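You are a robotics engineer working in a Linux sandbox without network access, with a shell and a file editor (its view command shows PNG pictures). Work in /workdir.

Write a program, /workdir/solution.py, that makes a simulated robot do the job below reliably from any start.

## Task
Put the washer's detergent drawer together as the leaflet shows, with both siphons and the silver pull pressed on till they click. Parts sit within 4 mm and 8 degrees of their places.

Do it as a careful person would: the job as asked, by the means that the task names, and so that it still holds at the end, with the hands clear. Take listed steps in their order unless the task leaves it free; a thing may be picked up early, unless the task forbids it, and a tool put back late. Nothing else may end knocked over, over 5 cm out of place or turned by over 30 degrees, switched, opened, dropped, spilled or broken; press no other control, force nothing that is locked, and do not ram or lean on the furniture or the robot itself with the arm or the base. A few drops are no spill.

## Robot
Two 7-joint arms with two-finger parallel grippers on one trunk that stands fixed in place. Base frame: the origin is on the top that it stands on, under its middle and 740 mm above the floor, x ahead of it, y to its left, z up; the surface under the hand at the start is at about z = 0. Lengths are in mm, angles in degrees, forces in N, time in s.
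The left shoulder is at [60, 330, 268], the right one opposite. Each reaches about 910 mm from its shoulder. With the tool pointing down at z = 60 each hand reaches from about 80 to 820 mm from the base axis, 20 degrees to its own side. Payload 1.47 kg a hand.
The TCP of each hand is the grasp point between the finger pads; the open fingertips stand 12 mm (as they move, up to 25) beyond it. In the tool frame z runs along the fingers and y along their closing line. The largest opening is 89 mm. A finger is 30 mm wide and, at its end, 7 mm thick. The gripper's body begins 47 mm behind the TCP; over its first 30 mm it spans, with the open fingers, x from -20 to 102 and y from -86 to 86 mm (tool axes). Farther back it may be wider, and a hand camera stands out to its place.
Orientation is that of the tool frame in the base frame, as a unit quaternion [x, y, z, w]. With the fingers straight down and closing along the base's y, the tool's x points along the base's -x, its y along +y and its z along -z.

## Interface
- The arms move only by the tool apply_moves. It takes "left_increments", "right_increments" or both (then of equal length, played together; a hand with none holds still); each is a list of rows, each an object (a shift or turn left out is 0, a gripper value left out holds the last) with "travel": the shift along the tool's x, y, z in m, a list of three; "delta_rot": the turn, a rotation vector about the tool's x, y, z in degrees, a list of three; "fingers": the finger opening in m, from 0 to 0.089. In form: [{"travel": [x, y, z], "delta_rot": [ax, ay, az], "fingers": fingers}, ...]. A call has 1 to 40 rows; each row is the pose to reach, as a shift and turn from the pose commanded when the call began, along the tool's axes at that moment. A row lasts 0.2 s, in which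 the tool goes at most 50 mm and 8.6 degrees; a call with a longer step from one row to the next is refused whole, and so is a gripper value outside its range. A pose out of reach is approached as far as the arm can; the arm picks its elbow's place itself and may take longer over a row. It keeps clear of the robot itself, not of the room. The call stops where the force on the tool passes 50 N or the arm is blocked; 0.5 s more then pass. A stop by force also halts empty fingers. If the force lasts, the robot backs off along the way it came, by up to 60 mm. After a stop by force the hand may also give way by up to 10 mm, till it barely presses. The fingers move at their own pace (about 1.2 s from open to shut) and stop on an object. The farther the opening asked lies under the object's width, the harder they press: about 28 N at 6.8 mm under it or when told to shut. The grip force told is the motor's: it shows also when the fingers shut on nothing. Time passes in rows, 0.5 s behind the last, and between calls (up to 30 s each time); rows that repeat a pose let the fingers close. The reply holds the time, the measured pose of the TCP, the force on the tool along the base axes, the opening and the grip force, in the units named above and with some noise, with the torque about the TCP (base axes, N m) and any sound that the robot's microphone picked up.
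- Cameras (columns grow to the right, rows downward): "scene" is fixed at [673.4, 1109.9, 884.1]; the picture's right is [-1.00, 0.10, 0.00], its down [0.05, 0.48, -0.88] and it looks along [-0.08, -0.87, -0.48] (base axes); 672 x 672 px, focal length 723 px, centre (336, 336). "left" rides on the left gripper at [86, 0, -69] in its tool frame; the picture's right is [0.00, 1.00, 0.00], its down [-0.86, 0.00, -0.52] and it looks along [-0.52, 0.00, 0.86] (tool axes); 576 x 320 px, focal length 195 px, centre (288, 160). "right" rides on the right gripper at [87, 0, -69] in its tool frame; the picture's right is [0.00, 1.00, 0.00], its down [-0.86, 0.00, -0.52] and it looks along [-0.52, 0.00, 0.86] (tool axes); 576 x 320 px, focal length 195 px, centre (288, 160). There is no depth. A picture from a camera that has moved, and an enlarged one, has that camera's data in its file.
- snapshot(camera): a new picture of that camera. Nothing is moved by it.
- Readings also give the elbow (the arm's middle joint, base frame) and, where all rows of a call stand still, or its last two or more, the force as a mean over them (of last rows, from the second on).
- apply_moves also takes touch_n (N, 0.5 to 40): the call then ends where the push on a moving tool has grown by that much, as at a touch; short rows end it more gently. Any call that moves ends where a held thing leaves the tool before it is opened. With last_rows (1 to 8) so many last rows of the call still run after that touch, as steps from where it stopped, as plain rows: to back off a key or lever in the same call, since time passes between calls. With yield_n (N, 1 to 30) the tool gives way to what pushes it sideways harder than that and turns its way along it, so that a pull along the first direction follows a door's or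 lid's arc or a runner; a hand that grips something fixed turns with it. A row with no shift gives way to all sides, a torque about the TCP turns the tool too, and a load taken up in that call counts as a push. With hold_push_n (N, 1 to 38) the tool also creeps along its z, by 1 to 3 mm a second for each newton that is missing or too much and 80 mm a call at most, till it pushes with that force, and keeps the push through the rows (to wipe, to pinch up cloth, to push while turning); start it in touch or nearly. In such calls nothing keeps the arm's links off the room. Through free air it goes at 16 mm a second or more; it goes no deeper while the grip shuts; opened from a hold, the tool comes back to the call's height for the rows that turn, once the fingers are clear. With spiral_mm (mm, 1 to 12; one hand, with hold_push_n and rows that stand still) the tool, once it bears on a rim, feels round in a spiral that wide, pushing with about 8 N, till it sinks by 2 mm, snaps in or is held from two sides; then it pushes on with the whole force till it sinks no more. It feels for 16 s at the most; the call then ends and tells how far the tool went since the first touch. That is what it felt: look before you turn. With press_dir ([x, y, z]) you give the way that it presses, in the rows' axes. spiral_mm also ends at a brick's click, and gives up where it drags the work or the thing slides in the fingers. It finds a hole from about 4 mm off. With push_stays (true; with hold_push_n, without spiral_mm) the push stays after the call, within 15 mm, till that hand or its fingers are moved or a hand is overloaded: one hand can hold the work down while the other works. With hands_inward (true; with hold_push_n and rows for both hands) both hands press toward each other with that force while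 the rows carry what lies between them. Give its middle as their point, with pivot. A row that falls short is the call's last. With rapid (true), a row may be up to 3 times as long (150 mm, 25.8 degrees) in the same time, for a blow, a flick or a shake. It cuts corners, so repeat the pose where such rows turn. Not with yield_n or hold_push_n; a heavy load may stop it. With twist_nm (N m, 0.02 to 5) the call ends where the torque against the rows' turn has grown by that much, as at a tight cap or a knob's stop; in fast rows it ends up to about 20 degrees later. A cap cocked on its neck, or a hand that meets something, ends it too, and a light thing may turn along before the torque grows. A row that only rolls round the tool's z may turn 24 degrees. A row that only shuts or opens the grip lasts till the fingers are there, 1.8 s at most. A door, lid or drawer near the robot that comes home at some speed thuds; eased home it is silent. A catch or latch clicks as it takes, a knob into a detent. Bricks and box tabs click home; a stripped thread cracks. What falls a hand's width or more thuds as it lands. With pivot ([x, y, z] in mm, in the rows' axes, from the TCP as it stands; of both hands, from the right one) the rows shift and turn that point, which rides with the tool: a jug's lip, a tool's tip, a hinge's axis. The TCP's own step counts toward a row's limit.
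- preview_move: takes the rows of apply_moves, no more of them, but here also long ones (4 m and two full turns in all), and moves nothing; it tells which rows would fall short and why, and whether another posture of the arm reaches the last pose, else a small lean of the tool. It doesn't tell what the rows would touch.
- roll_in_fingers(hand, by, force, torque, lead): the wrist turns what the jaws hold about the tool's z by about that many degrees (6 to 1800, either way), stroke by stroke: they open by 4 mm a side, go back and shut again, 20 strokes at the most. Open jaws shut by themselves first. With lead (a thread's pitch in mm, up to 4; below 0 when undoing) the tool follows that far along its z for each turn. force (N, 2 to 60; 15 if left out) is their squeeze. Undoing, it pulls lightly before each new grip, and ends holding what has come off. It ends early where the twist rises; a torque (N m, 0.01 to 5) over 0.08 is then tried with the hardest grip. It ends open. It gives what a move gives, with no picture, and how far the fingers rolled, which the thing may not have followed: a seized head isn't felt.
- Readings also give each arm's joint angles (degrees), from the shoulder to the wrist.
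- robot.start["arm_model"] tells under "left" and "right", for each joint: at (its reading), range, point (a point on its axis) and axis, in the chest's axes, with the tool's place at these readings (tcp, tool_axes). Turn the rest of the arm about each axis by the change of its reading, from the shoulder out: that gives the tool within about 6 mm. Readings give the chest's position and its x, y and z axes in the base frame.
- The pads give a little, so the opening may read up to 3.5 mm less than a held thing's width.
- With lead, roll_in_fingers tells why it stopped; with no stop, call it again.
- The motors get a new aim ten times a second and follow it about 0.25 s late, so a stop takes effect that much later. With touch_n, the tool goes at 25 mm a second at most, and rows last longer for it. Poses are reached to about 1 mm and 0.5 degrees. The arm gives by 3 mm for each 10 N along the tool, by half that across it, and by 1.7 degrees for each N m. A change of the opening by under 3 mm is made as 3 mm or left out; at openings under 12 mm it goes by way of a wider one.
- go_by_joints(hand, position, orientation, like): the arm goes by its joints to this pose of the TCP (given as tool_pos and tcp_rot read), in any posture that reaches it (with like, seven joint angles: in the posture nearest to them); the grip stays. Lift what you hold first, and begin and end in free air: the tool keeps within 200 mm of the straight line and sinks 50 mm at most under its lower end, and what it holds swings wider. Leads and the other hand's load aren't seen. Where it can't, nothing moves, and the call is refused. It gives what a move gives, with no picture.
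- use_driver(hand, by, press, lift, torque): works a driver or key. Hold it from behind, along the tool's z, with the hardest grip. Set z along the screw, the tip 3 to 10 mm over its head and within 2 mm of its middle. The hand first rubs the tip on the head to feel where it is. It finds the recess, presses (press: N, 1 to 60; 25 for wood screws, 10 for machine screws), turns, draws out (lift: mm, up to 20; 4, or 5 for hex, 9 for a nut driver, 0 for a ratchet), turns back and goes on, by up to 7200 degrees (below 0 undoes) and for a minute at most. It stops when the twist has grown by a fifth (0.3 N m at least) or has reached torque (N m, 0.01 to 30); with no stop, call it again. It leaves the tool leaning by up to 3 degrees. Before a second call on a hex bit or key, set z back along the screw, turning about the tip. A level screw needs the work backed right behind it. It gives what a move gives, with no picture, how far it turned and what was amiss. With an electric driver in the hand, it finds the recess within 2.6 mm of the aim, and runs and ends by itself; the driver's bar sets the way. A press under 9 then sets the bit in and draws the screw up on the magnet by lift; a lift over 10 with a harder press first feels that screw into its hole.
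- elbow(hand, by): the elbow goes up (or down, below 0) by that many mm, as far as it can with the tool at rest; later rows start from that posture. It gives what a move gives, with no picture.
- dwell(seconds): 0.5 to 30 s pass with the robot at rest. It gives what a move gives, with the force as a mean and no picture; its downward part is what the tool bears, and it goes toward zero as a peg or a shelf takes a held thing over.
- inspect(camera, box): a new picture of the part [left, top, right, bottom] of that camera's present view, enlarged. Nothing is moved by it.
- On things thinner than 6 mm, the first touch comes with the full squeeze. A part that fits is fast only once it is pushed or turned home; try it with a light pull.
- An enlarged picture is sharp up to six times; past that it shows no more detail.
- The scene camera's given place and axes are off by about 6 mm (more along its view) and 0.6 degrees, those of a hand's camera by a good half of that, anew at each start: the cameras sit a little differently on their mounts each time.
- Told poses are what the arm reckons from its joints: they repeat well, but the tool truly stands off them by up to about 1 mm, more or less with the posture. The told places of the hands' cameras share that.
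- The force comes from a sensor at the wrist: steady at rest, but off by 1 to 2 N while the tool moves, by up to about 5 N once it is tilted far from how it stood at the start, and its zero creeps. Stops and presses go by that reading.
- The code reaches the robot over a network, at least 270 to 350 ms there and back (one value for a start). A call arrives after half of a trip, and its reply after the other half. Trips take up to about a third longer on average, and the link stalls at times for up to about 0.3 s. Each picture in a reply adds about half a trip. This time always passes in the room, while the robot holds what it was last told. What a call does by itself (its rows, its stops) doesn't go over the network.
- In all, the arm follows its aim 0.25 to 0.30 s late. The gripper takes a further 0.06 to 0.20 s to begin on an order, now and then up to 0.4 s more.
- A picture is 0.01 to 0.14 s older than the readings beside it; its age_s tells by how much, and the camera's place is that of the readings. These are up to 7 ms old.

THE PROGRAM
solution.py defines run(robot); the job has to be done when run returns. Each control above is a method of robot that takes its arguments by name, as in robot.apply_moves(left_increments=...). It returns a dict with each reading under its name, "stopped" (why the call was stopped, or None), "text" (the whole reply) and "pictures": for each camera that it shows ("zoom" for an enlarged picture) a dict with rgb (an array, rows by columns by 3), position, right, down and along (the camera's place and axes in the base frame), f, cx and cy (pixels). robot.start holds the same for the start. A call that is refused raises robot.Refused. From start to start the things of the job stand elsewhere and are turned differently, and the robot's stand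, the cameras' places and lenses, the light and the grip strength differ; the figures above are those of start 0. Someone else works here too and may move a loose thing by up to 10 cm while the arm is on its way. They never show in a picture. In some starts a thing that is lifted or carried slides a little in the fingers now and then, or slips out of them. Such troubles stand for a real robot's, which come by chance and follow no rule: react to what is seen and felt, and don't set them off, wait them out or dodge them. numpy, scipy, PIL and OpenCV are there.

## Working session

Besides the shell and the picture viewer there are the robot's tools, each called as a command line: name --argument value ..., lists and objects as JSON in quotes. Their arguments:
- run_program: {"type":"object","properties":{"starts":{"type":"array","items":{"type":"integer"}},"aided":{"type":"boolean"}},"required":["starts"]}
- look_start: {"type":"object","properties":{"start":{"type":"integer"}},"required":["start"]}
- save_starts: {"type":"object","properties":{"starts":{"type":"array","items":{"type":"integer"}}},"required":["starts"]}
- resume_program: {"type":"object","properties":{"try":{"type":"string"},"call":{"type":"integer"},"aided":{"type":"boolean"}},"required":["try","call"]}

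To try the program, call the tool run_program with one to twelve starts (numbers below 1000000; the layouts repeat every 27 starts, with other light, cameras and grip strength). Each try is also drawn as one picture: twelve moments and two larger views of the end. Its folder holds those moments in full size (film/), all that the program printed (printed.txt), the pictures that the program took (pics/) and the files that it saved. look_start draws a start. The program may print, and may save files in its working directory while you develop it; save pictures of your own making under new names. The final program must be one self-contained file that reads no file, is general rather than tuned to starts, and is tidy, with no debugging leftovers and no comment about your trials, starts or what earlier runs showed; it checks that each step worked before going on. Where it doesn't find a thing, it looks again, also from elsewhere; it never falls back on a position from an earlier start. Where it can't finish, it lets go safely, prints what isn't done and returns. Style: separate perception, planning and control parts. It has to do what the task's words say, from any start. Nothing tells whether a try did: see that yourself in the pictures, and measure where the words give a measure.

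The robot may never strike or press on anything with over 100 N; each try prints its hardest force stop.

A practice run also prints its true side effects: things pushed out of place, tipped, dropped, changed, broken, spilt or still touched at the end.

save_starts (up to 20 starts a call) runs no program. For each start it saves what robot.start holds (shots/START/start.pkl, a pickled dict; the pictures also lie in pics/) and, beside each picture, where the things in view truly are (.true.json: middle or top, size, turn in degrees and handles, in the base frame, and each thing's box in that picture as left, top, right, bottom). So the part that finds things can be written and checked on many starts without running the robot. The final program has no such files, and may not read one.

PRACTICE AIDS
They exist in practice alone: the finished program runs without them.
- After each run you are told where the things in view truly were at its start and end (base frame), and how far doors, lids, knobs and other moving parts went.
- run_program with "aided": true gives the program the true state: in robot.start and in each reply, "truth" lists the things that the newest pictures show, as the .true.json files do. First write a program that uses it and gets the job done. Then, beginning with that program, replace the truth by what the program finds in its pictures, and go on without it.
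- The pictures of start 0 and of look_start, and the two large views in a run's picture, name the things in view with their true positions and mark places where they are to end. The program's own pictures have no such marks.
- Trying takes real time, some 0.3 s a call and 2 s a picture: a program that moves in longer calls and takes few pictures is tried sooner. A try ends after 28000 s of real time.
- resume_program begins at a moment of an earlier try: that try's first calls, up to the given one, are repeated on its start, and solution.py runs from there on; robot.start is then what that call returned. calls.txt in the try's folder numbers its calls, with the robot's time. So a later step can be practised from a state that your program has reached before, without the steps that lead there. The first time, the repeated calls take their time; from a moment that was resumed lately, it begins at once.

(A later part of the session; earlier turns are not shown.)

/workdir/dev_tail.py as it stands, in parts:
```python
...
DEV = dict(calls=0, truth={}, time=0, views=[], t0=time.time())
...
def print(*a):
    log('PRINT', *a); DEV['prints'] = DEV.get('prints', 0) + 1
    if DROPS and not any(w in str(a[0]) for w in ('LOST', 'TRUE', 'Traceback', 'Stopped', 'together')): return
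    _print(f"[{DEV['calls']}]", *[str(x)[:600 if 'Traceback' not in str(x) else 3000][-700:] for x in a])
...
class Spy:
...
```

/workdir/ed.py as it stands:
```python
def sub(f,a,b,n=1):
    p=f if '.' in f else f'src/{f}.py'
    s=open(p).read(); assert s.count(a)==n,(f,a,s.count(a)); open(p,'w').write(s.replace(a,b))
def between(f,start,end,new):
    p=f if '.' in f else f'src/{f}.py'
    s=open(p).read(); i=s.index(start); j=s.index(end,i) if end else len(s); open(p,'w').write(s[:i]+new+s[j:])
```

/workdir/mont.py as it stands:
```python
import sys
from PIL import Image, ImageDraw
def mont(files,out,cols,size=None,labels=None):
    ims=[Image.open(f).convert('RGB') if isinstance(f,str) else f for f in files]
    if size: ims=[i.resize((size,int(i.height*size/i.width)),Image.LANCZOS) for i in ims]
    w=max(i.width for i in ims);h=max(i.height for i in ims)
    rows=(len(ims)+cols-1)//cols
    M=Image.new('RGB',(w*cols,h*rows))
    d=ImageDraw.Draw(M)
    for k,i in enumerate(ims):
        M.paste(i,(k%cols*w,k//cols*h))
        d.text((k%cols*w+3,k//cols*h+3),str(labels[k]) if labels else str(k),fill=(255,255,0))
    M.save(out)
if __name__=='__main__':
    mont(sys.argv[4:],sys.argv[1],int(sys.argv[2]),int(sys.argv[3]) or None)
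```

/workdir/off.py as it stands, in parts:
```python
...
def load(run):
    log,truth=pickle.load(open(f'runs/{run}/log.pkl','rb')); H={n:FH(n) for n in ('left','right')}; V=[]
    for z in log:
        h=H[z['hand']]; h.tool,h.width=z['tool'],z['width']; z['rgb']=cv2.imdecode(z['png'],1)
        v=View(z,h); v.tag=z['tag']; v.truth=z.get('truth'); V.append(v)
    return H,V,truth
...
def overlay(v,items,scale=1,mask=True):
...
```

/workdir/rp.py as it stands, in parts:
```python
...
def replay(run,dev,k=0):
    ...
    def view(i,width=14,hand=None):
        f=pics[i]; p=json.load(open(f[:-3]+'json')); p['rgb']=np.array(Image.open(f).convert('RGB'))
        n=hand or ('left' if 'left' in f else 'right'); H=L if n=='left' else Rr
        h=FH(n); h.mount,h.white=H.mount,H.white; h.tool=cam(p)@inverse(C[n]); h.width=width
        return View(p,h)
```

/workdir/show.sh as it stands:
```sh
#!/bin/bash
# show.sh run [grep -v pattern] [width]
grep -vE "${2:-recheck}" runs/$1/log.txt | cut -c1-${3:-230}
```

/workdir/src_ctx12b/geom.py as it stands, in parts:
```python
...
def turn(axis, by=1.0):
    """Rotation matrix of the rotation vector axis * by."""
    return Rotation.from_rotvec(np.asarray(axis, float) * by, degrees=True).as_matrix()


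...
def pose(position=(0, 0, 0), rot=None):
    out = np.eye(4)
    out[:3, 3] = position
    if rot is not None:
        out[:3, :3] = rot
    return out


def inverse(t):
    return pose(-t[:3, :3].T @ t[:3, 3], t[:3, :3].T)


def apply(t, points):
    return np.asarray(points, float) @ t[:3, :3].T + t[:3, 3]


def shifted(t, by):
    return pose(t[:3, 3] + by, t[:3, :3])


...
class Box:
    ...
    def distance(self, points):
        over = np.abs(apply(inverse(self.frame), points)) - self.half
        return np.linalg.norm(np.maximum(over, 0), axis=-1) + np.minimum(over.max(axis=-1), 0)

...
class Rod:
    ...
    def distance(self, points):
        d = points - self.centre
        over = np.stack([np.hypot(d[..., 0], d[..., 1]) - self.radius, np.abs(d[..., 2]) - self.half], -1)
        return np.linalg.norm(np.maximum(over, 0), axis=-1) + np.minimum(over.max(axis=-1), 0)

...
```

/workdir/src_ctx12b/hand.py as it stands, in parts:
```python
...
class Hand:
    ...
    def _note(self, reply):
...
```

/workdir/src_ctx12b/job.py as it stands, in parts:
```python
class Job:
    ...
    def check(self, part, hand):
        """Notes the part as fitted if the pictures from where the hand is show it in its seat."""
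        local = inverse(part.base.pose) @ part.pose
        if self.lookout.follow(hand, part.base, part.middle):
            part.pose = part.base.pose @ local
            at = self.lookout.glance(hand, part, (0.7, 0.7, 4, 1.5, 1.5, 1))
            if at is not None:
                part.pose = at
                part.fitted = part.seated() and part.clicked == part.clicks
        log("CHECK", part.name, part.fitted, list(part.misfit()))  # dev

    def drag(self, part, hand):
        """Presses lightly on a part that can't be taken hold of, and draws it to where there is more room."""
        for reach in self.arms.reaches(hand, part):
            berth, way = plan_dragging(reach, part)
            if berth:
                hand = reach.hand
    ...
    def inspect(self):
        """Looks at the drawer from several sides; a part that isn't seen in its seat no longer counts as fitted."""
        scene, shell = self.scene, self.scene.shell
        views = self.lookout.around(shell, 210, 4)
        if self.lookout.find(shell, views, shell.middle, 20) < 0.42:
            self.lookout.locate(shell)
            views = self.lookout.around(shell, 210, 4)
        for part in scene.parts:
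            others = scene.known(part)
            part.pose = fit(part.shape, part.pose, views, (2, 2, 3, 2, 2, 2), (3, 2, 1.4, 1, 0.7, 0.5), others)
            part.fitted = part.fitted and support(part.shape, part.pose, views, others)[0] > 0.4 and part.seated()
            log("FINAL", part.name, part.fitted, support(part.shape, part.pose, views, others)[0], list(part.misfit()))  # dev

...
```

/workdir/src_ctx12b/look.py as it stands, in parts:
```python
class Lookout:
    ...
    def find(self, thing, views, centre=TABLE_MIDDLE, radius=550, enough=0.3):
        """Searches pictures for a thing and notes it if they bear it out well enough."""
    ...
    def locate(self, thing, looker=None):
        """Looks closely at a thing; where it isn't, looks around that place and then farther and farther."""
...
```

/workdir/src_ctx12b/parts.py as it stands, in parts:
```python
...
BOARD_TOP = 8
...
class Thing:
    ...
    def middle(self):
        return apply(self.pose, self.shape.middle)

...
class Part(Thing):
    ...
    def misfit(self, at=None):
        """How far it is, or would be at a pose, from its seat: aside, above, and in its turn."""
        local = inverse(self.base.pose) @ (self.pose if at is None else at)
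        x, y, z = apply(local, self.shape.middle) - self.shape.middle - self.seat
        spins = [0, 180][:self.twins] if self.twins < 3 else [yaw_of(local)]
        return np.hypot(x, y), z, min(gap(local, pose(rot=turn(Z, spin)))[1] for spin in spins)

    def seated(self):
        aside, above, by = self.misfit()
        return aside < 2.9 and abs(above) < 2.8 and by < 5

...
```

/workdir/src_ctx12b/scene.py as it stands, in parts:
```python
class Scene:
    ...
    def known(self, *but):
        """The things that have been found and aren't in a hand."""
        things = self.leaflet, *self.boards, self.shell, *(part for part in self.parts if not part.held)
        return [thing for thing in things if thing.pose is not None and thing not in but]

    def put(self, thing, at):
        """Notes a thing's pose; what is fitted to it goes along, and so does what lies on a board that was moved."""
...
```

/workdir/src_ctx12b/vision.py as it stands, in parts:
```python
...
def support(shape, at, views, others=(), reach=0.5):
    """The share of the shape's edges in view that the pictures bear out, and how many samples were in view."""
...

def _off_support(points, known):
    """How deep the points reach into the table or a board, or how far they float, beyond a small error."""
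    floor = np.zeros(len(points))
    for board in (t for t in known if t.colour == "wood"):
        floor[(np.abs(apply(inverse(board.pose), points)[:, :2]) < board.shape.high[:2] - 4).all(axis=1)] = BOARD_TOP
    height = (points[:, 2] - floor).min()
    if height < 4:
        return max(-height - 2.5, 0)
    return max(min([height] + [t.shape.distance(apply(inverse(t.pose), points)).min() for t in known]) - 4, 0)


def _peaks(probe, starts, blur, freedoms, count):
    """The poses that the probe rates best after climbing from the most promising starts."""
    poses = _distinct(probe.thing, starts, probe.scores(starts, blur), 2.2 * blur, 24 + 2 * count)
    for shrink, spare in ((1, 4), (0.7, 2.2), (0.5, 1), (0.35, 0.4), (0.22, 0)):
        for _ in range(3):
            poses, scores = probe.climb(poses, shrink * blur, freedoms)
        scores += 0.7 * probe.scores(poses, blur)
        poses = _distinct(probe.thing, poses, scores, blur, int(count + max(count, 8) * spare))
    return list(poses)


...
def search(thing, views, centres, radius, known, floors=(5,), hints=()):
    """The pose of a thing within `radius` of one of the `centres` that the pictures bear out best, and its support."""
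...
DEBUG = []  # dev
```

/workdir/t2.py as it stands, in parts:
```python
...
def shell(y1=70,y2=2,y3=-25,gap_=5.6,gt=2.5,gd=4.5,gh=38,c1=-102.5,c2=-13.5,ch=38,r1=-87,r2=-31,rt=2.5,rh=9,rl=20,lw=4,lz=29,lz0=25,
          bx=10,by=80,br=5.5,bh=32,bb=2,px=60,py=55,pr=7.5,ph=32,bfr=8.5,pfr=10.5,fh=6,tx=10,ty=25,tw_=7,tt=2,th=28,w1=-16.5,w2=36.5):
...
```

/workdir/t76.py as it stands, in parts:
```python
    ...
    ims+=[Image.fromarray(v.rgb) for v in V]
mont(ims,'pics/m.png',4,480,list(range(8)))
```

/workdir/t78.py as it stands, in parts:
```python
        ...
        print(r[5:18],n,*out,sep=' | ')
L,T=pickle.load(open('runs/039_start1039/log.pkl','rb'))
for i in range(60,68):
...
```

```bash
cd /workdir && ls runs/038_start1039/pics | grep png | awk -F_ '$1>555 && $1<660' | tr '\n' ' '; cat > t79.py <<'E'
exec(open('rp.py').read())
def log(*a): pass
replay('038_start1039','039_start1039',-1)
print([ (t.name,t.middle.round()) for t in sc.known()])
ids=[i for i in pics if 570<i<606]; print(ids)
mont([Image.fromarray(view(i).rgb) for i in ids],'pics/m.png',4,420,ids)
E
OMP_NUM_THREADS=1 python t79.py
```

```text
556_zoom.png 558_zoom.png 560_zoom.png 561_right.png 562_left.png 566_zoom.png 572_zoom.png 576_zoom.png 579_zoom.png 581_zoom.png 583_right.png 585_right.png 588_right.png 590_zoom.png 592_zoom.png 594_zoom.png 598_left.png 601_left.png 603_left.png 606_right.png 608_right.png 610_right.png 612_right.png 614_right.png 616_right.png 618_zoom.png 620_zoom.png 622_zoom.png 626_left.png 628_left.png 630_left.png 634_right.png 636_right.png 638_right.png 640_right.png 642_right.png 644_right.png 648_left.png 650_left.png 652_left.png 655_right.png 657_right.png 659_right.png [('leaflet', array([ 233., -109.,  132.])), ('insert board', array([529., 245.,  11.])),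 ('panel board', array([ 543., -271.,   11.])), ('shell', array([490., -34.,  21.])), ('pink siphon', array([435.,  26.,  32.])), ('blue siphon', array([413., -24.,  32.])), ('release catch', array([465., -24.,  29.])), ('orange flap', array([515.,  27.,  32.])), ('teal flap', array([490., -83.,  31.])), ('dark sieve', array([421., -84.,  31.])), ('slotted cover', array([548., -23.,  43.])), ('gel cup', array([548., -83.,  29.])), ('front panel', array([609., -33.,  36.])), ('silver pull', array([ 503., -212.,   20.]))]
[572, 576, 579, 581, 583, 585, 588, 590, 592, 594, 598, 601, 603]
```

View /workdir/pics/m.png

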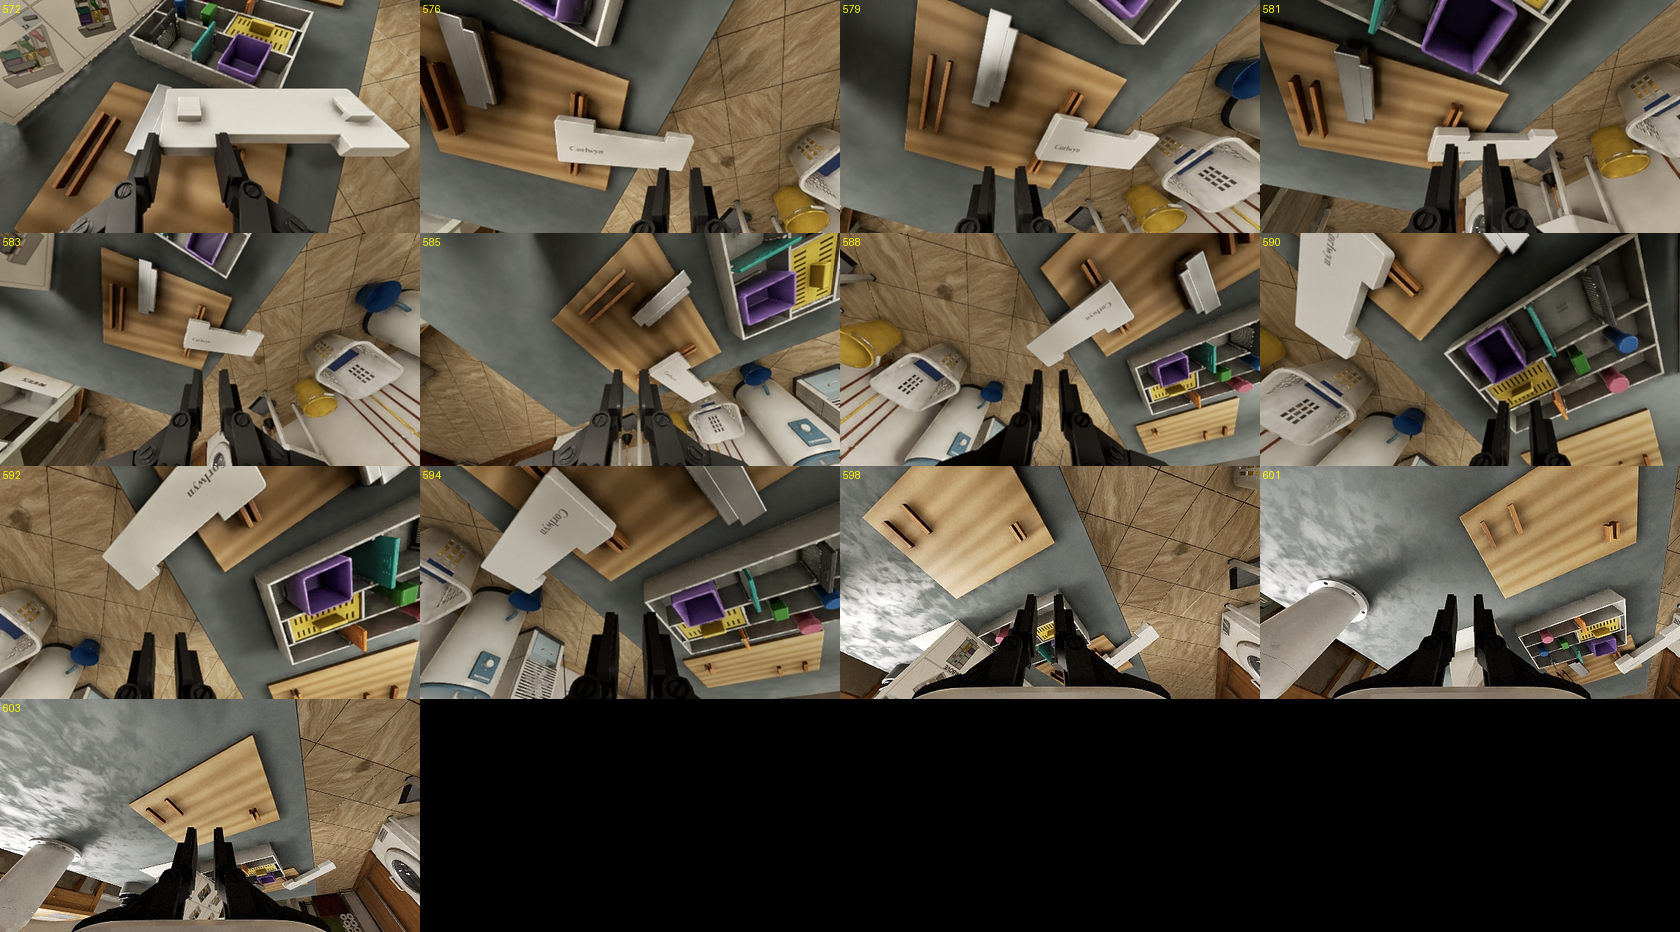

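```bash
cd /workdir && cat > t79.py <<'E'
exec(open('rp.py').read())
def log(*a): pass
replay('038_start1039','039_start1039',-1)
sc.put(sc.shell,shifted(sc.shell.pose,np.array([11,-3,0])))
p=sc.parts[-2]; p.fitted=False; p.tried=[np.eye(4)]
W=[view(i) for i in (583,585,588,590,592,594)]
job.lookout.find(sc.shell,W,sc.shell.middle,30); job.lookout.find(sc.boards[1],W,sc.boards[1].middle,30); print(sc.shell.middle,sc.boards[1].middle)
ims=[]
for ids,c,r in (((576,579,581),(670,-235,0),38),((583,585,588),(650,-240,0),170),((590,592,594),(680,-235,0),38)):
    V=[view(i) for i in ids]; t=time.time()
    at,s=search(p,V,c,r,sc.known(p),(4,40))
    print(ids,round(s,2),apply(at,p.shape.middle),'lowest',apply(at,p.shape.skin)[:,2].min().round(),round(time.time()-t,1))
    for r_,a,s_ in DEBUG[:5]: print('   ',round(r_,2),round(s_,2),round(support(p.shape,a,V,sc.known(p))[0],2),apply(a,p.shape.middle),apply(a,p.shape.skin)[:,2].min().round())
    ims+=[overlay(v,[(p.shape,at)],mask=False) for v in V]
mont(ims,'pics/m.png',3,500,list(range(9)))
E
OMP_NUM_THREADS=1 python t79.py
```

```text
[499.44 -37.59  20.  ] [ 541.02 -271.51   11.  ]
(576, 579, 581) 0.25 [ 689.91 -235.73   18.52] lowest -12.0 4.1
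    1.74 0.25 0.73 [ 689.91 -235.73   18.52] -12.0
    1.74 0.25 0.73 [ 689.91 -235.73   18.52] -12.0
    1.57 0.14 0.84 [ 688.37 -235.91   10.98] -16.0
    1.57 0.14 0.84 [ 688.37 -235.91   10.98] -16.0
    1.43 0.36 0.36 [ 685.82 -227.75   23.47] 8.0
(583, 585, 588) 0.17 [ 690.01 -235.81   19.47] lowest -11.0 2.5
    1.53 0.17 0.58 [ 690.01 -235.81   19.47] -11.0
    1.53 0.17 0.58 [ 690.05 -235.67   19.68] -11.0
    1.48 0.14 0.58 [ 690.   -236.16   18.99] -11.0
    1.47 0.15 0.52 [ 688.3  -236.06   20.27] -10.0
    1.43 0.32 0.32 [ 689.09 -234.59   20.2 ] 4.0
(590, 592, 594) 0.12 [ 689.66 -235.84   17.72] lowest -13.0 4.4
    1.55 0.12 0.66 [ 689.66 -235.84   17.72] -13.0
    1.54 0.12 0.66 [ 689.71 -235.89   17.62] -13.0
    1.51 0.11 0.65 [ 689.82 -236.     17.38] -13.0
    1.22 0.28 0.28 [ 691.19 -235.98   18.16] 4.0
    1.21 0.28 0.28 [ 691.13 -236.     18.23] 4.0
```

View /workdir/pics/m.png

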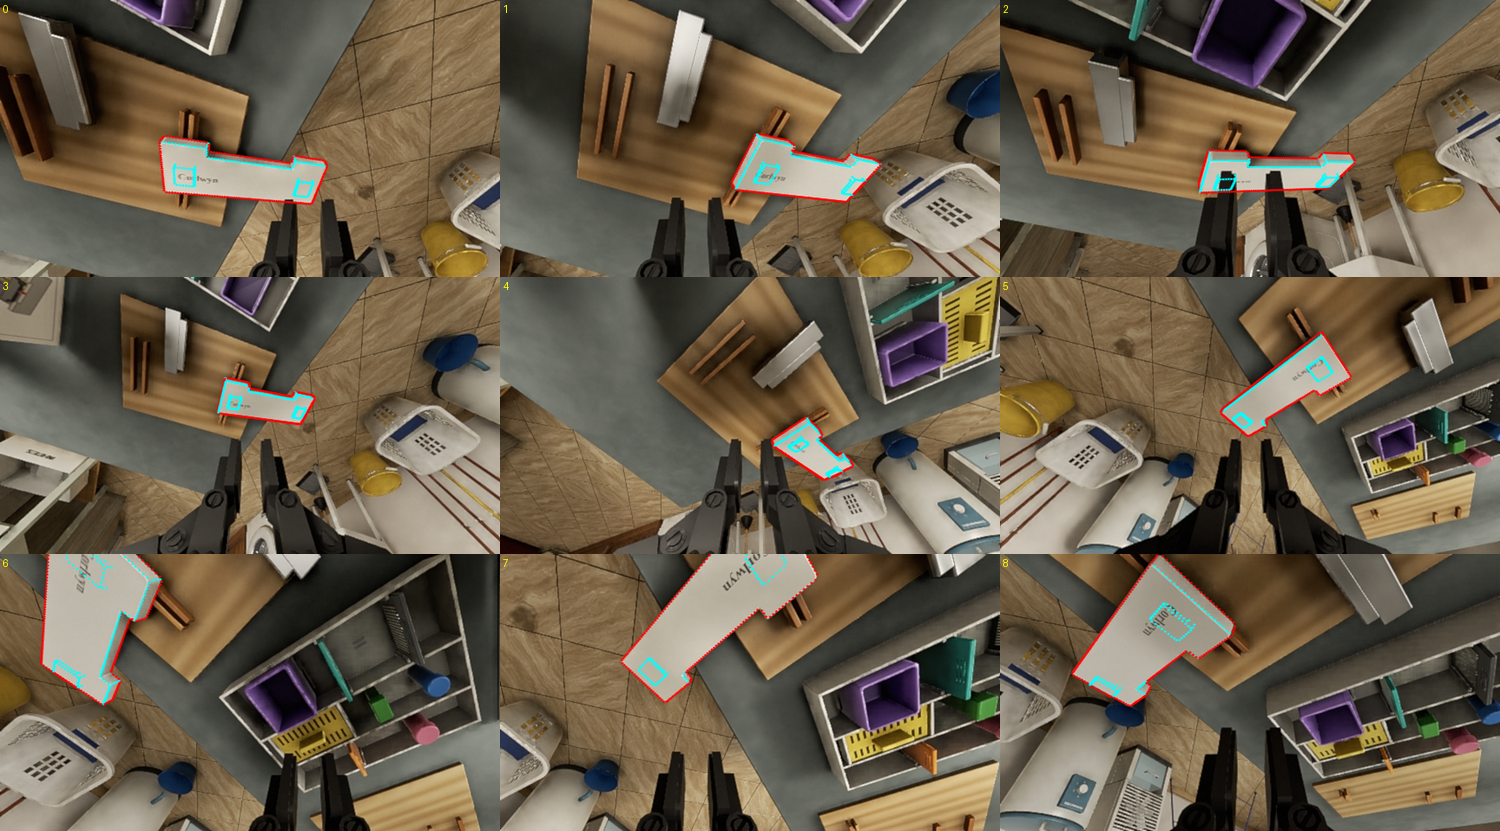

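```bash
cd /workdir && cat dev_tail.py build.py ed.py; ls runs/039_start1039; sed -n 560,580p runs/038_start1039/calls.txt | cut -c1-200
```

```text
# ---- development harness (never part of the final program)
import pickle, time, traceback, copy, os
np.set_printoptions(precision=2, suppress=True, linewidth=220)
DEV = dict(calls=0, truth={}, time=0, views=[], t0=time.time())
TN = {'shell': 'detergent drawer shell', 'leaflet': 'detergent drawer leaflet', 'front panel': 'drawer front panel', 'silver pull': 'silver drawer pull'}
def _fmt(a):
    if isinstance(a, (float, np.floating)): return f'{a:.2f}'
    if isinstance(a, list): return '[' + ' '.join(_fmt(x) for x in a) + ']'
    return ' '.join(str(a).split())
_print = print
def log(*a):
    with open('log.txt', 'a') as f: _print(f"[{DEV['calls']} v{len(DEV['views']) - 1} {DEV['time']:.0f}s]", *map(_fmt, a), file=f)
def print(*a):
    log('PRINT', *a); DEV['prints'] = DEV.get('prints', 0) + 1
    if DROPS and not any(w in str(a[0]) for w in ('LOST', 'TRUE', 'Traceback', 'Stopped', 'together')): return
    _print(f"[{DEV['calls']}]", *[str(x)[:600 if 'Traceback' not in str(x) else 3000][-700:] for x in a])
def verdict():
    T = DEV['truth']; s = T.get('detergent drawer shell')
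    if not s: return
    sc = Scene(); R = turn(Z, s['yaw']); sc.shell.pose = pose(s['centre'] - R @ sc.shell.shape.middle, R); out = []
    for p in sc.parts:
        p.pose = p.base.pose @ pose(p.seat); t = T.get(TN.get(p.name, p.name))
        if t:
            d = np.linalg.norm(p.middle - t['centre']); y = abs((t['yaw'] - s['yaw'] + 180 / p.twins) % (360 / p.twins) - 180 / p.twins) * (p.twins < 3)
            out.append((d, max(y, t['tilt']), p.name))
    print('TRUE worst', f"{max(out)[0]:.1f} mm {max(out)[2]}, {max(o[1] for o in out):.0f} deg; off:", [o[2] for o in out if o[0] > 3.5 or o[1] > 7], f'real {time.time() - DEV["t0"]:.0f}s')
def truth(t, at):
    tr = DEV['truth'].get(TN.get(t.name, t.name))
    if not tr or at is None: return ''
    d = apply(at, t.shape.middle) - tr['centre']
    return f"|T d={np.round(d, 1)} tilt {angle(at[:3, 2], Z):.0f}/{tr['tilt']:.0f} dyaw {(yaw_of(at) - tr['yaw'] + 180 / t.twins) % (360 / t.twins) - 180 / t.twins:.1f}"
def describe(tr):
    g, a, b = tr.grip, tr.taking, tr.leaving
    if not b: return f"{tr.reach.hand.name} PASS cost {tr.cost:.1f} grip {g.cost:.1f} w{g.width:.0f} pick tilt {angle(a.tool[:3, 2], -Z):.0f} open {a.opening} c{a.cost:.1f} skims {g.skims}"
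    return (f"{tr.reach.hand.name} to seat cost {tr.cost:.1f} grip {g.cost:.1f} w{g.width:.0f} pick tilt {angle(a.tool[:3, 2], -Z):.0f} camup {a.tool[2, 0] > 0} open {a.opening} c{a.cost:.1f}"
            f" | place tilt {angle(b.tool[:3, 2], -Z):.0f} open {b.opening} drop {b.drop} c{b.cost:.1f}")
class Spy:
    def __init__(s, robot): s._r = robot; s.start = robot.start; s.Refused = robot.Refused; s._see(robot.start)
    def _see(s, r):
        DEV['time'] = r.get('time', DEV['time'])
        for t in r.get('truth') or []: 
            o = DEV['truth'].get(t['name']); DEV['truth'][t['name']] = t
            if o and ('leaflet' in t['name'] or 'board' in t['name'] or 'shell' in t['name']) and np.linalg.norm(np.subtract(o['centre'], t['centre'])) > 3.5: log('SHIFT', t['name'], o['centre'], t['centre'])
    def __getattr__(s, name):
        def call(**k):
            r = getattr(s._r, name)(**k); s._see(r); DEV['calls'] += 1
            if r.get('stopped') and ('touch_n' not in k or 'changed by as much' not in r['stopped']) and 'spiral_mm' not in k: log('STOPPED', name, r['stopped'])
            tr = DEV['truth'].get('detergent drawer leaflet')
            if tr and 'job' in DEV and 'left_joint angles' in r:
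                lf = DEV['job'].scene.leaflet; R = turn(Z, tr['yaw']); inv = inverse(pose(tr['centre'] - R @ lf.shape.middle, R))
                for h in DEV['job'].arms.hands:
                    q = np.array(r[h.name + '_joint angles']); d = lf.shape.distance(apply(inv, h.arm.housing(q))).min()
                    if d < DEV.get('near', 15) - 1: DEV['near'] = d; log('NEAR LEAFLET', name, h.name, d, q)
            for key in r:
                if ('sound' in key or 'heard' in key) and r[key]: log('SOUND', key, r[key])
            return r
        return call
_view_init = View.__init__
def _logged_init(s, picture, hand):
    _view_init(s, picture, hand)
    z = {k: v for k, v in picture.items() if k != 'rgb'}
    z.update(png=cv2.imencode('.png', picture['rgb'])[1], hand=hand.name, tool=hand.tool, width=hand.width, mount=hand.mount, white=hand.white, call=DEV['calls'], truth=dict(DEV['truth']),
             poses={t.name: t.pose for t in DEV['job'].scene.known() + [p for p in DEV['job'].scene.parts if p.held]} if 'job' in DEV else {})
    s.index = len(DEV['views']); DEV['views'].append(z)
View.__init__ = _logged_init
def checkpoint(job, tag):
    state = dict(calls=DEV['calls'], things={t.name: (t.pose, getattr(t, 'fitted', False)) for t in job.scene.known()}, start=DEV['start'],
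                 hands={h.name: (h.mount, h.white, h.home, h.tool, h.joints, h.width) for h in job.arms.hands})
    pickle.dump(state, open(f'state_{DEV["calls"]}.pkl', 'wb')); log('CHECKPOINT', tag, f'real {time.time() - DEV["t0"]:.0f}s')
_job_init, _fit_part, _prepare, _run = Job.__init__, Job.fit_part, Job.prepare, run
def _init(s, robot): _job_init(s, robot); DEV['job'] = s
def _fit(s, part):
    if part.fitted: return
    if STOP_AT and STOP_AT in part.name: raise Setback('dev stop')
    if DROPS and part.name in DEV.setdefault('lost', []): return
    checkpoint(s, part.name)
    try: _fit_part(s, part)
    except Setback:
        if not DROPS: raise
        DEV['lost'].append(part.name); print('LOST', part.name, DEV['truth'].get(TN.get(part.name, part.name), {}).get('centre'))
        if s.arms.loaded(): s.withdraw()
def _resume(s):
    st = DEV['state']
    for t in (s.scene.leaflet, *s.scene.boards, s.scene.shell, *s.scene.parts):
        if t.name in st['things']: t.pose, t.fitted = st['things'][t.name]; t.clicked = t.fitted and t.clicks
    for h in s.arms.hands: h.mount, h.white, h.home, h.tool, h.joints, h.width = st['hands'][h.name]
    DEV['calls'] = st['calls']
Job.__init__, Job.fit_part = _init, _fit
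_swing, _settle = Hand.swing, Hand.settle
def _due(h, *phases):
    if not DROPS or not h.part or h.part.name in DEV.setdefault('dropped', set()) or not any(d in h.part.name for d in DROPS.split(',')): return False
    return DEV.setdefault('phase', {}).setdefault(h.part.name, DEV['rng'].choice(['lift', 'swing', 'swing', 'swing', 'over', 'near'])) in phases
def _drop(h):
    p = h.part; DEV['dropped'].add(p.name); h.set_fingers(h.width + 12); h.rise(20); h.set_fingers(0)
    log('DROP', p.name, DEV['phase'][p.name], apply(inverse(DEV['job'].scene.shell.pose), p.middle)); raise Setback('dev drop')
def _sw(h, posture, splits=3):
    if _due(h, 'lift'): _drop(h)
    if _due(h, 'swing') and DEV['rng'].random() < 0.4: _swing(h, h.joints + DEV['rng'].uniform(0.1, 0.95) * (posture - h.joints)); _drop(h)
    _swing(h, posture, splits)
def _se(h, *a):
    if _due(h, 'over', 'swing'): _drop(h)
    _settle(h, *a)
    if _due(h, 'near'): _drop(h)
Hand.swing, Hand.settle = _sw, _se
def run(robot):
    DEV['rng'] = np.random.default_rng(int(abs(robot.start['left_tool_pos'][0]) * 10) + SEED)
    spy = Spy(robot)
    if RESUME:
        DEV['state'] = pickle.loads(__import__('base64').b64decode(RESUME)); spy.start = DEV['state']['start']; Job.prepare = _resume
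    DEV['start'] = {k: v for k, v in spy.start.items() if k not in ('text', 'truth', 'pictures')}
    DEV['start']['pictures'] = {n: dict(p, rgb=np.zeros(p['rgb'].shape, bool)[..., :1].astype(np.uint8)) for n, p in spy.start['pictures'].items() if n != 'scene'}
    try: _run(spy)
    except Exception: print(traceback.format_exc())
    verdict(); log('END', f'real {time.time() - DEV["t0"]:.0f}s')
    pickle.dump((DEV['views'], DEV['truth']), open('log.pkl', 'wb'))
"""build.py final | dev [stop_at] [state.pkl]"""
import os,sys,base64,re,zlib
src=''.join(open(f'/workdir/src/{f}.py').read() for f in 'geom parts vision scene kin room grasp hand look job'.split())
if sys.argv[1]=='final':
    src=''.join(l for l in src.splitlines(True) if not l.rstrip().endswith('# dev')).replace(' as e:',':')
else:
    stop=sys.argv[2] if len(sys.argv)>2 and sys.argv[2]!='-' else ''
    res=base64.b64encode(zlib.compress(open(sys.argv[3],'rb').read())).decode() if len(sys.argv)>3 else ''
    src+=open('/workdir/dev_tail.py').read().replace("pickle.loads(__import__('base64').b64decode(RESUME))","pickle.loads(__import__('zlib').decompress(__import__('base64').b64decode(RESUME)))")+f'STOP_AT={stop!r}\nRESUME={res!r}\nDROPS={os.environ.get("DROPS","")!r}\nSEED={os.environ.get("SEED",0)}\n'
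    if os.environ.get('DROPS'): src=src.replace('for _ in range(20):','for _ in range(11):').replace('or 6 in setbacks','or 3 in setbacks').replace('        for _ in range(3):\n            for part in parts','        for _ in range(1):\n            for part in parts')
compile(src,'solution.py','exec'); open('/workdir/solution.py','w').write(src); print(len(src.splitlines()),'lines')
def sub(f,a,b,n=1):
    p=f if '.' in f else f'src/{f}.py'
    s=open(p).read(); assert s.count(a)==n,(f,a,s.count(a)); open(p,'w').write(s.replace(a,b))
def between(f,start,end,new):
    p=f if '.' in f else f'src/{f}.py'
    s=open(p).read(); i=s.index(start); j=s.index(end,i) if end else len(s); open(p,'w').write(s[:i]+new+s[j:])
calls.txt
film
film.png
log.pkl
log.txt
pics
printed.txt
solution.py
state_114.pkl
state_162.pkl
state_299.pkl
state_341.pkl
state_450.pkl
state_491.pkl
state_529.pkl
state_568.pkl
state_624.pkl
state_68.pkl
560 1139.9 s go_by_joints
561 1140.2 s snapshot
562 1143.2 s go_by_joints
563 1143.5 s snapshot
564 1146.2 s go_by_joints
565 1146.5 s snapshot
566 1149.4 s go_by_joints
567 1149.7 s snapshot
568 1159.0 s go_by_joints
569 1159.3 s inspect
570 1161.4 s go_by_joints
571 1161.7 s inspect
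572 1163.4 s go_by_joints
573 1163.7 s inspect
574 1169.3 s go_by_joints
575 1171.5 s go_by_joints
576 1174.7 s go_by_joints
577 1175.0 s snapshot
578 1178.6 s go_by_joints
579 1178.9 s snapshot
580 1182.1 s go_by_joints
```

```bash
cd /workdir && cat > e90.py <<'E'
exec(open('ed.py').read())
between('vision','def _off_support','def _peaks','''def _off_support(points, known):
    """How deep the points reach into the table or a board, or how far they float, beyond a small error.

    Outside of all known things the table may end, so that a part's lower half can hang below its level there.
    """
    heights, extent = points[:, 2].copy(), np.vstack([apply(t.pose, t.shape.skin) for t in known])
    for board in (t for t in known if t.colour == "wood"):
        heights -= BOARD_TOP * (np.abs(apply(inverse(board.pose), points)) < board.shape.high - 4)[:, :2].all(axis=1)
    if heights.min() < 4:
        amid = ((points > extent.min(axis=0)) & (points < extent.max(axis=0)))[:, :2].all(axis=1)
        return max(-heights[amid | (heights >= np.median(heights))].min() - 2.5, 0)
    return max(min([heights.min()] + [t.shape.distance(apply(inverse(t.pose), points)).min() for t in known]) - 4, 0)


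''')
sub('job','''        """Looks at the drawer from several sides; a part that isn't seen in its seat no longer counts as fitted."""''','''        """Looks at the drawer from several sides, and closely at a part that doesn't seem to be in its seat."""''')
sub('job','''            part.fitted = part.fitted and support(part.shape, part.pose, views, others)[0] > 0.4 and part.seated()
''','''            part.fitted = support(part.shape, part.pose, views, others)[0] > 0.4 and part.seated()
''')
sub('job','''list(part.misfit()))  # dev

    def withdraw''','''list(part.misfit()))  # dev
        for part in scene.parts:
            if not part.fitted:
                self.lookout.locate(shell, self.lookout.locate(part)[0].hand)
                part.fitted = part.seated()

    def withdraw''')
E
python e90.py && OMP_NUM_THREADS=1 python t79.py; sed -n 528,560p runs/038_start1039/calls.txt | cut -c1-200
```

```text
[499.44 -37.59  20.  ] [ 541.02 -271.51   11.  ]
(576, 579, 581) 0.84 [ 688.37 -235.91   10.98] lowest -16.0 4.3
    2.27 0.84 0.84 [ 688.37 -235.91   10.98] -16.0
    2.27 0.84 0.84 [ 688.37 -235.91   10.98] -16.0
    2.22 0.73 0.73 [ 689.91 -235.73   18.52] -12.0
    2.22 0.73 0.73 [ 689.91 -235.73   18.52] -12.0
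    1.76 0.6 0.6 [ 686.88 -237.49    9.63] -14.0
(583, 585, 588) 0.7 [ 688.47 -236.08   11.95] lowest -15.0 2.5
    2.03 0.7 0.7 [ 688.47 -236.08   11.95] -15.0
    2.02 0.7 0.7 [ 688.46 -236.11   11.89] -16.0
    2.02 0.7 0.7 [ 688.43 -236.15   11.72] -15.0
    2.01 0.69 0.69 [ 688.41 -236.2    11.6 ] -15.0
    2.0 0.69 0.69 [ 688.44 -236.31   11.41] -16.0
(590, 592, 594) 0.66 [ 689.66 -235.84   17.72] lowest -13.0 4.5
    2.09 0.66 0.66 [ 689.66 -235.84   17.72] -13.0
    2.09 0.66 0.66 [ 689.71 -235.89   17.62] -13.0
    2.06 0.65 0.65 [ 689.82 -236.     17.38] -13.0
    1.67 0.47 0.47 [ 690.54 -235.72   20.1 ] -12.0
    1.62 0.51 0.51 [ 682.24 -237.52   10.9 ] -14.0
528 1075.8 s inspect
529 1078.7 s go_by_joints
530 1079.8 s apply_moves
531 1080.1 s inspect
532 1082.1 s go_by_joints
533 1082.4 s inspect
534 1088.0 s go_by_joints
535 1088.4 s snapshot
536 1091.3 s go_by_joints
537 1091.6 s snapshot
538 1095.7 s go_by_joints
539 1099.3 s go_by_joints
540 1099.7 s snapshot
541 1104.0 s go_by_joints
542 1104.3 s inspect
543 1107.5 s go_by_joints
544 1107.8 s inspect
545 1110.4 s go_by_joints
546 1110.7 s inspect
547 1118.3 s go_by_joints
548 1120.8 s go_by_joints
549 1122.8 s apply_moves
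550 1123.2 s snapshot
551 1125.9 s go_by_joints
552 1126.2 s snapshot
553 1128.6 s go_by_joints
554 1129.0 s snapshot
555 1131.5 s go_by_joints
556 1133.2 s go_by_joints
557 1133.5 s snapshot
558 1136.9 s go_by_joints
559 1137.2 s snapshot
560 1139.9 s go_by_joints
```

```bash
cd /workdir && cat > e91.py <<'E'
exec(open('ed.py').read())
sub('dev_tail.py','''    DEV['calls'] = st['calls']
''','''    DEV['calls'] = st['calls']
    if st.get('live'):
        for h in s.arms.hands: h._note(DEV['live'])
        for p in s.scene.parts: p.tried = [np.eye(4)] * (p.fitted or p.name in st['live'])
''')
sub('dev_tail.py','''    spy = Spy(robot)
''','''    spy = Spy(robot); DEV['live'] = robot.start
''')
E
python e91.py; cat > t80.py <<'E'
exec(open('off.py').read())
st=pickle.load(open('runs/039_start1039/state_568.pkl','rb'))
print({k:(v[0][:3,3].round(),v[1]) for k,v in st['things'].items()})
for k,(T,f) in st['things'].items():
    if f or k=='shell': st['things'][k]=(shifted(T,np.array([10,-3,0])),f)
st['things']['front panel']=(pose((640,-240,20),turn(X,90)),False)
st['live']=['front panel']; st['calls']=532
pickle.dump(st,open('runs/tmp/st1039.pkl','wb'))
E
python t80.py; python build.py dev - runs/tmp/st1039.pkl
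```

```text
{'leaflet': (array([ 232., -108.,    0.]), False), 'insert board': (array([529., 245.,  -0.]), False), 'panel board': (array([ 543., -271.,    0.]), False), 'shell': (array([498., -33.,   0.]), False), 'pink siphon': (array([443.,  27.,   8.]), True), 'blue siphon': (array([420., -23.,   8.]), True), 'release catch': (array([473., -23.,   5.]), True), 'orange flap': (array([524.,  27.,   5.]), True), 'teal flap': (array([498., -83.,   4.]), True), 'dark sieve': (array([428., -83.,   4.]), True), 'slotted cover': (array([556., -23.,  31.]), True), 'gel cup': (array([555., -83.,   5.]), True), 'front panel': (array([ 543., -371.,    8.]), False), 'silver pull': (array([ 498., -213.,    9.]), False)}
2663 lines
```

resume_program --try "038_start1039" --call 532 --aided true

```text
start 1039: the program ran to its end; ended at 1472 s after 199 calls; force stops 0; side effects: none; picture: runs/041_start1039/film.png
truly, at the start (base frame, mm): detergent drawer shell middle [498.0, -35.0, 20.0], turned 90.0 degrees; teal flap middle [610.0, -209.0, 35.0], turned 99.0 degrees; dark sieve middle [626.0, -308.0, 35.0], turned 99.0 degrees; orange flap middle [615.0, 195.0, 35.0], turned 90.0 degrees; gel cup middle [449.0, 219.0, 32.0], turned 144.0 degrees; slotted cover middle [455.0, 295.0, 27.0], turned 90.0 degrees; release catch middle [545.0, 108.0, 7.0], turned 30.0 degrees; drawer front panel middle [542.0, -372.0, 43.0], turned -52.0 degrees; blue siphon middle [608.0, 300.0, 18.0], turned 129.0 degrees; pink siphon middle [580.0, 233.0, 20.0], turned -43.0 degrees; silver drawer pull middle [504.0, -212.0, 19.0], turned 100.0 degrees; detergent drawer leaflet middle [235.0, -108.0, 133.0], turned 85.0 degrees; panel board middle [544.0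, -271.0, 11.0], turned 99.0 degrees; insert board middle [530.0, 245.0, 11.0], turned 90.0 degrees
truly, at the end (base frame, mm): detergent drawer shell middle [499.0, -37.0, 20.0], turned 91.0 degrees; teal flap middle [498.0, -87.0, 31.0], turned 91.0 degrees; dark sieve middle [430.0, -88.0, 31.0], turned 91.0 degrees; orange flap middle [523.0, 23.0, 31.0], turned 91.0 degrees; gel cup middle [559.0, -86.0, 28.0], turned 91.0 degrees; slotted cover middle [557.0, -26.0, 44.0], turned 91.0 degrees; release catch middle [474.0, -28.0, 28.0], turned -89.0 degrees; drawer front panel middle [618.0, -36.0, 36.0], turned 91.0 degrees; blue siphon middle [421.0, -29.0, 32.0], turned 37.0 degrees; pink siphon middle [443.0, 22.0, 32.0], turned -18.0 degrees; silver drawer pull middle [628.0, -36.0, 60.0], turned 91.0 degrees
[731] The drawer is put together.
[731] TRUE worst 2.4 mm silver pull, 2 deg; off: [] real 1624s
```

```bash
cd /workdir && ./show.sh 041_start1039 'recheck\|settled\|in view' 220 | head -90
```

```text
[532 v1 1082s] CHECKPOINT front panel real 1127s
[533 v1 1084s] NEAR LEAFLET go_by_joints right 13.92 [ 4.6 57.4 2.6 44.5 -2.2 78. -113.6]
[534 v2 1088s] SHIFT detergent drawer leaflet [234.00 -106.00 133.00] [235.00 -110.00 133.00]
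[538 v4 1090s] find front panel 38 0.69 [2.22 1.60 1.56 1.54] |T d=[ 0.2 -0.8 7.6] tilt 89/87 dyaw -179.8
[538 v4 1090s] mark front panel [19.5 21.79]
[540 v6 1090s] recheck leaflet 0.62 82.00 |T d=[-2.2 1.4 -0.7] tilt 0/0 dyaw -0.8
[540 v6 1090s] recheck insert board 0.78 240.50 |T d=[-0.8 -0.2 -0. ] tilt 0/0 dyaw -0.0
[540 v6 1090s] recheck panel board 0.65 231.50 |T d=[ 0.6 -0. 0. ] tilt 0/0 dyaw -0.8
[540 v6 1090s] recheck shell 0.34 505.00 |T d=[7. 0.9 0.1] tilt 0/0 dyaw -1.1
[540 v6 1090s] recheck silver pull 0.39 162.00 |T d=[5.5 0.6 1.3] tilt 1/0 dyaw -4.7
[540 v6 1090s] plan right PASS cost 22.3 grip 8.2 w58 pick tilt 4 open 74 c2.2 skims False
[544 v7 1123s] in view 156.00
[544 v7 1123s] confirm front panel 0.83 [ 0.47 -0.16 0.61 0.02 0.49 0.04] |T d=[-0.9 -1.1 0.8] tilt 88/87 dyaw 0.3
[544 v7 1123s] settled 0 [0.46 0.08 1.23]
[545 v7 1127s] down [-0.36 -0.08 -0.24 -0.24 0.09 -0.05]
[546 v7 1129s] shut 57.90 [-1. -0.2 0.7]
[548 v8 1131s] held 0.83 57.90 [ 0.37 0.39 0.37 0.03 -0.19 -0.04] |T d=[-0.6 -1.2 0.6] tilt 88/87 dyaw -0.5
[548 v8 1131s] meeting [431.15 -22.23 179.6 ] [-0.17 0.71 -0.69] [-0.17 -0.71 -0.69] 14 0.00 11.78
[554 v9 1141s] held 0.66 57.90 [ 0.8 1.21 0.24 0.01 -0.43 -0.05] |T d=[ 0.2 -1.9 0.7] tilt 47/46 dyaw -0.1
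[558 v10 1152s] offered front panel 0.73 [ 0.17 2.36 -0.39 0.4 -0.67 -0.25] |T d=[0.1 0.2 0.6] tilt 46/46 dyaw -0.3
[560 v10 1158s] over [-0.37 -0.04 -0.22 -0.39 0.02 -0.04] [-2. 0.7 3.5]
[561 v10 1160s] shut 14.10 [-2.1 0.6 3.5]
[564 v11 1166s] held 0.78 14.10 [ 0.16 -0.42 -0.28 0.17 0.07 -0.09] |T d=[0.3 0.6 0.3] tilt 46/46 dyaw 0.1
[569 v12 1176s] held 0.75 14.10 [ 0.6 -0.47 -0.07 0.22 -0.41 -0.06] |T d=[0.1 0.7 0.9] tilt 0/1 dyaw -0.1
[570 v13 1176s] follow shell 0.75 [-1.7 -0.65 0.26 -0.02 0.01 0.9 ] |T d=[5.3 0.3 0.3] tilt 0/0 dyaw -0.2
[573 v13 1184s] settled 3 [0.57 0.47 0.39]
[574 v14 1184s] held 0.76 14.10 [ 0.37 -0.4 -0.59 0.3 -0.46 0.14] |T d=[-0.3 1. 0.6] tilt 0/0 dyaw -0.2
[575 v15 1184s] follow shell 0.70 [ 0.88 0.07 0.16 -0.01 -0. 0.04] |T d=[6.2 0.3 0.5] tilt 0/0 dyaw -0.2
[581 v15 1197s] settled 5 [0.73 0.54 0.76]
[582 v16 1197s] held 0.70 14.10 [ 0.89 -0.42 -0.28 0.3 -0.39 0.16] |T d=[-0.3 1. 0.7] tilt 0/0 dyaw -0.3
[583 v17 1197s] follow shell 0.74 [ 0.27 0.28 0.15 -0.01 0. 0. ] |T d=[6.5 0.6 0.6] tilt 0/0 dyaw -0.2
[589 v17 1210s] settled 5 [0.44 0.17 0.95]
[590 v17 1213s] lead 15.09 [1.3 0.7 0.6] [ -0.65 0.05 -15.09 -0.1 0.17 0.15]
[591 v17 1217s] in -0.91 [0.4 0.7 2.4] [-0.37 0.16 0.91 -0.18 0.09 0.07]
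[603 v20 1239s] find front panel 38 0.77 [2.59 2.59 2.59 2.59] |T d=[-1. -0.7 0.2] tilt 0/0 dyaw -0.1
[603 v20 1239s] mark front panel [18.42 17.85]
[605 v21 1247s] mark front panel [23.24 22.79]
[607 v22 1250s] mark front panel [26.66 25.02]
[609 v24 1250s] recheck leaflet 0.66 60.50 |T d=[-2.2 1.4 -0.7] tilt 0/0 dyaw -0.8
[609 v24 1250s] recheck insert board 0.79 407.00 |T d=[-0.8 -0.2 -0. ] tilt 0/0 dyaw -0.0
[609 v24 1250s] recheck panel board 0.56 207.00 |T d=[ 0.6 -0. 0. ] tilt 0/0 dyaw -0.8
[609 v24 1250s] recheck shell 0.50 765.50 |T d=[7.5 0.6 0.6] tilt 0/0 dyaw -0.2
[609 v24 1250s] MOVED silver pull 0.19 141.00 |T d=[5.5 0.6 1.3] tilt 1/0 dyaw -4.7
[609 v24 1250s] find silver pull 130 0.75 [1.64 1.62 1.58 1.58] |T d=[-1.9 -4.7 1.6] tilt 5/0 dyaw 0.7
[615 v27 1262s] find shell 130 0.61 [1.85 1.43 1.12 1.11] |T d=[-0.8 -0.6 0. ] tilt 0/0 dyaw -0.1
[617 v29 1262s] plan left to seat cost 5.7 grip 0.0 w14 pick tilt 0 camup True open 30 c1.8 | place tilt 0 open 30 drop 0 c1.8
[623 v30 1280s] in view 154.00
[623 v30 1280s] confirm front panel 0.74 [ 0.74 1.25 0.09 0.23 0.16 -0.12] |T d=[-0.2 0.4 0.2] tilt 0/0 dyaw -0.2
[624 v30 1282s] settled 1 [0.15 0.18 0.02]
[625 v30 1286s] down [-0.39 -0.49 -0.51 -0.28 -0.51 0.12]
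[626 v30 1287s] shut 14.10 [0.9 0.5 0.5]
[628 v31 1290s] held 0.72 14.10 [ 0.23 -0.44 -0.29 -0.11 -0.32 0.05] |T d=[-0.5 0.7 0.9] tilt 1/0 dyaw -0.4
[631 v32 1293s] held 0.77 14.10 [ 0.22 -1.06 -0.35 -0.13 -0.24 0.05] |T d=[-0.7 0.9 0.3] tilt 0/1 dyaw 0.1
[632 v33 1293s] follow shell 0.82 [-0.13 0.76 0.22 -0.02 0.01 0.02] |T d=[-0.9 0.2 0.2] tilt 0/0 dyaw -0.1
[636 v33 1303s] settled 4 [0.58 0.08 0.98]
[637 v34 1303s] held 0.71 14.10 [ 0.62 -0.37 -0.26 -0.05 -0.3 -0.07] |T d=[-0.8 0.7 0.5] tilt 1/1 dyaw 0.2
[638 v35 1303s] follow shell 0.84 [ 0.33 0.26 0.2 -0.01 0. -0.06] |T d=[-0.6 0.4 0.4] tilt 0/0 dyaw -0.2
[644 v35 1316s] settled 5 [0.46 0.66 0.91]
[645 v36 1316s] held 0.77 14.10 [ 0.45 -0.6 -0.66 -0.04 -0.19 0.07] |T d=[-0.6 0.3 0.7] tilt 0/1 dyaw -0.4
[646 v37 1316s] follow shell 0.86 [-0.73 -0.13 0.17 -0.01 -0. 0.08] |T d=[-0.3 0.3 0.6] tilt 0/0 dyaw -0.1
[652 v37 1330s] settled 5 [1.01 0.07 0.57]
[653 v37 1333s] lead 13.64 [ 0.8 0.6 -0.4] [ 0.26 -0.29 -13.64 0.23 -0.03 -0.15]
[654 v37 1336s] in 1.13 [0.3 0.5 2.2] [-0.33 0.12 -1.13 -0.02 0.05 -0.15]
[664 v40 1352s] find front panel 38 0.82 [2.69 2.69 2.69 2.68] |T d=[-1.6 -1.2 0.1] tilt 1/1 dyaw 0.0
[664 v40 1352s] mark front panel [20.34 18.3 ]
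[666 v42 1352s] recheck leaflet 0.62 122.00 |T d=[-2.2 1.4 -0.7] tilt 0/0 dyaw -0.8
[666 v42 1352s] recheck insert board 0.79 478.00 |T d=[-0.8 -0.2 -0. ] tilt 0/0 dyaw -0.0
[666 v42 1352s] recheck panel board 0.53 233.50 |T d=[ 0.6 -0. 0. ] tilt 0/0 dyaw -0.8
[666 v42 1352s] recheck shell 0.53 933.50 |T d=[-0.3 0.3 0.6] tilt 0/0 dyaw -0.1
[666 v42 1352s] recheck silver pull 0.58 286.50 |T d=[-1.9 -4.7 1.6] tilt 5/0 dyaw 0.7
[672 v45 1367s] find shell 130 0.64 [1.87 1.87 1.12 0.60] |T d=[-1.8 -0.6 -0. ] tilt 0/0 dyaw 0.1
[674 v47 1367s] CHECKPOINT silver pull real 1505s
[680 v50 1378s] find silver pull 38 0.78 [2.53 2.49 2.48 2.48] |T d=[-2. -0.9 0.2] tilt 3/0 dyaw -0.3
[682 v52 1378s] recheck leaflet 0.67 158.00 |T d=[-2.2 1.4 -0.7] tilt 0/0 dyaw -0.8
[682 v52 1378s] recheck insert board 0.83 293.00 |T d=[-0.8 -0.2 -0. ] tilt 0/0 dyaw -0.0
[682 v52 1378s] recheck panel board 0.65 207.00 |T d=[ 0.6 -0. 0. ] tilt 0/0 dyaw -0.8
[682 v52 1378s] recheck shell 0.58 968.50 |T d=[-1.8 -0.6 -0. ] tilt 0/0 dyaw 0.1
[682 v52 1378s] plan right to seat cost 6.7 grip 0.3 w32 pick tilt 3 camup False open 48 c1.5 | place tilt 1 open 48 drop 0 c4.8
[686 v53 1390s] in view 131.50
[686 v53 1390s] confirm silver pull 0.74 [ 0.39 -0.74 0.56 0.39 -0.05 0.21] |T d=[-1.7 -1.7 0.7] tilt 3/0 dyaw -0.1
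[686 v53 1390s] settled 0 [0.18 0.4 1.4 ]
[687 v53 1394s] down [ 0.39 0.56 -0.46 0.22 -0.11 0.29]
[688 v53 1395s] shut 32.00 [-0.7 -0.5 0.8]
[690 v54 1397s] held 0.64 32.00 [ 0.06 0.86 -0.08 0.43 0.23 0.07] |T d=[-1.1 -1.9 1. ] tilt 3/0 dyaw -0.0
[695 v55 1406s] held 0.69 32.00 [-0.18 0.53 0.54 0.15 0. -0.02] |T d=[-1.4 -1.6 0.5] tilt 0/2 dyaw -0.0
[696 v56 1406s] follow shell 0.61 [-0.02 -0.39 0.06 -0.01 -0. -0.05] |T d=[-1.8 -1. 0.1] tilt 0/0 dyaw 0.0
[696 v56 1406s] follow front panel 0.59 [ 0.11 0.51 0.08 -0.01 0. 0.04] |T d=[-1.5 -1.2 0.2] tilt 1/1 dyaw -0.0
[697 v56 1409s] settled 1 [0.05 0.26 1.32]
[698 v57 1409s] held 0.70 32.00 [-0.37 0.6 0.52 0.21 -0.11 -0.05] |T d=[-1.2 -0.6 0.1] tilt 1/2 dyaw 0.0
[699 v58 1409s] follow shell 0.58 [-0.13 -0.11 0.04 -0.01 -0. 0.13] |T d=[-2. -1.1 0.1] tilt 0/0 dyaw 0.1
```

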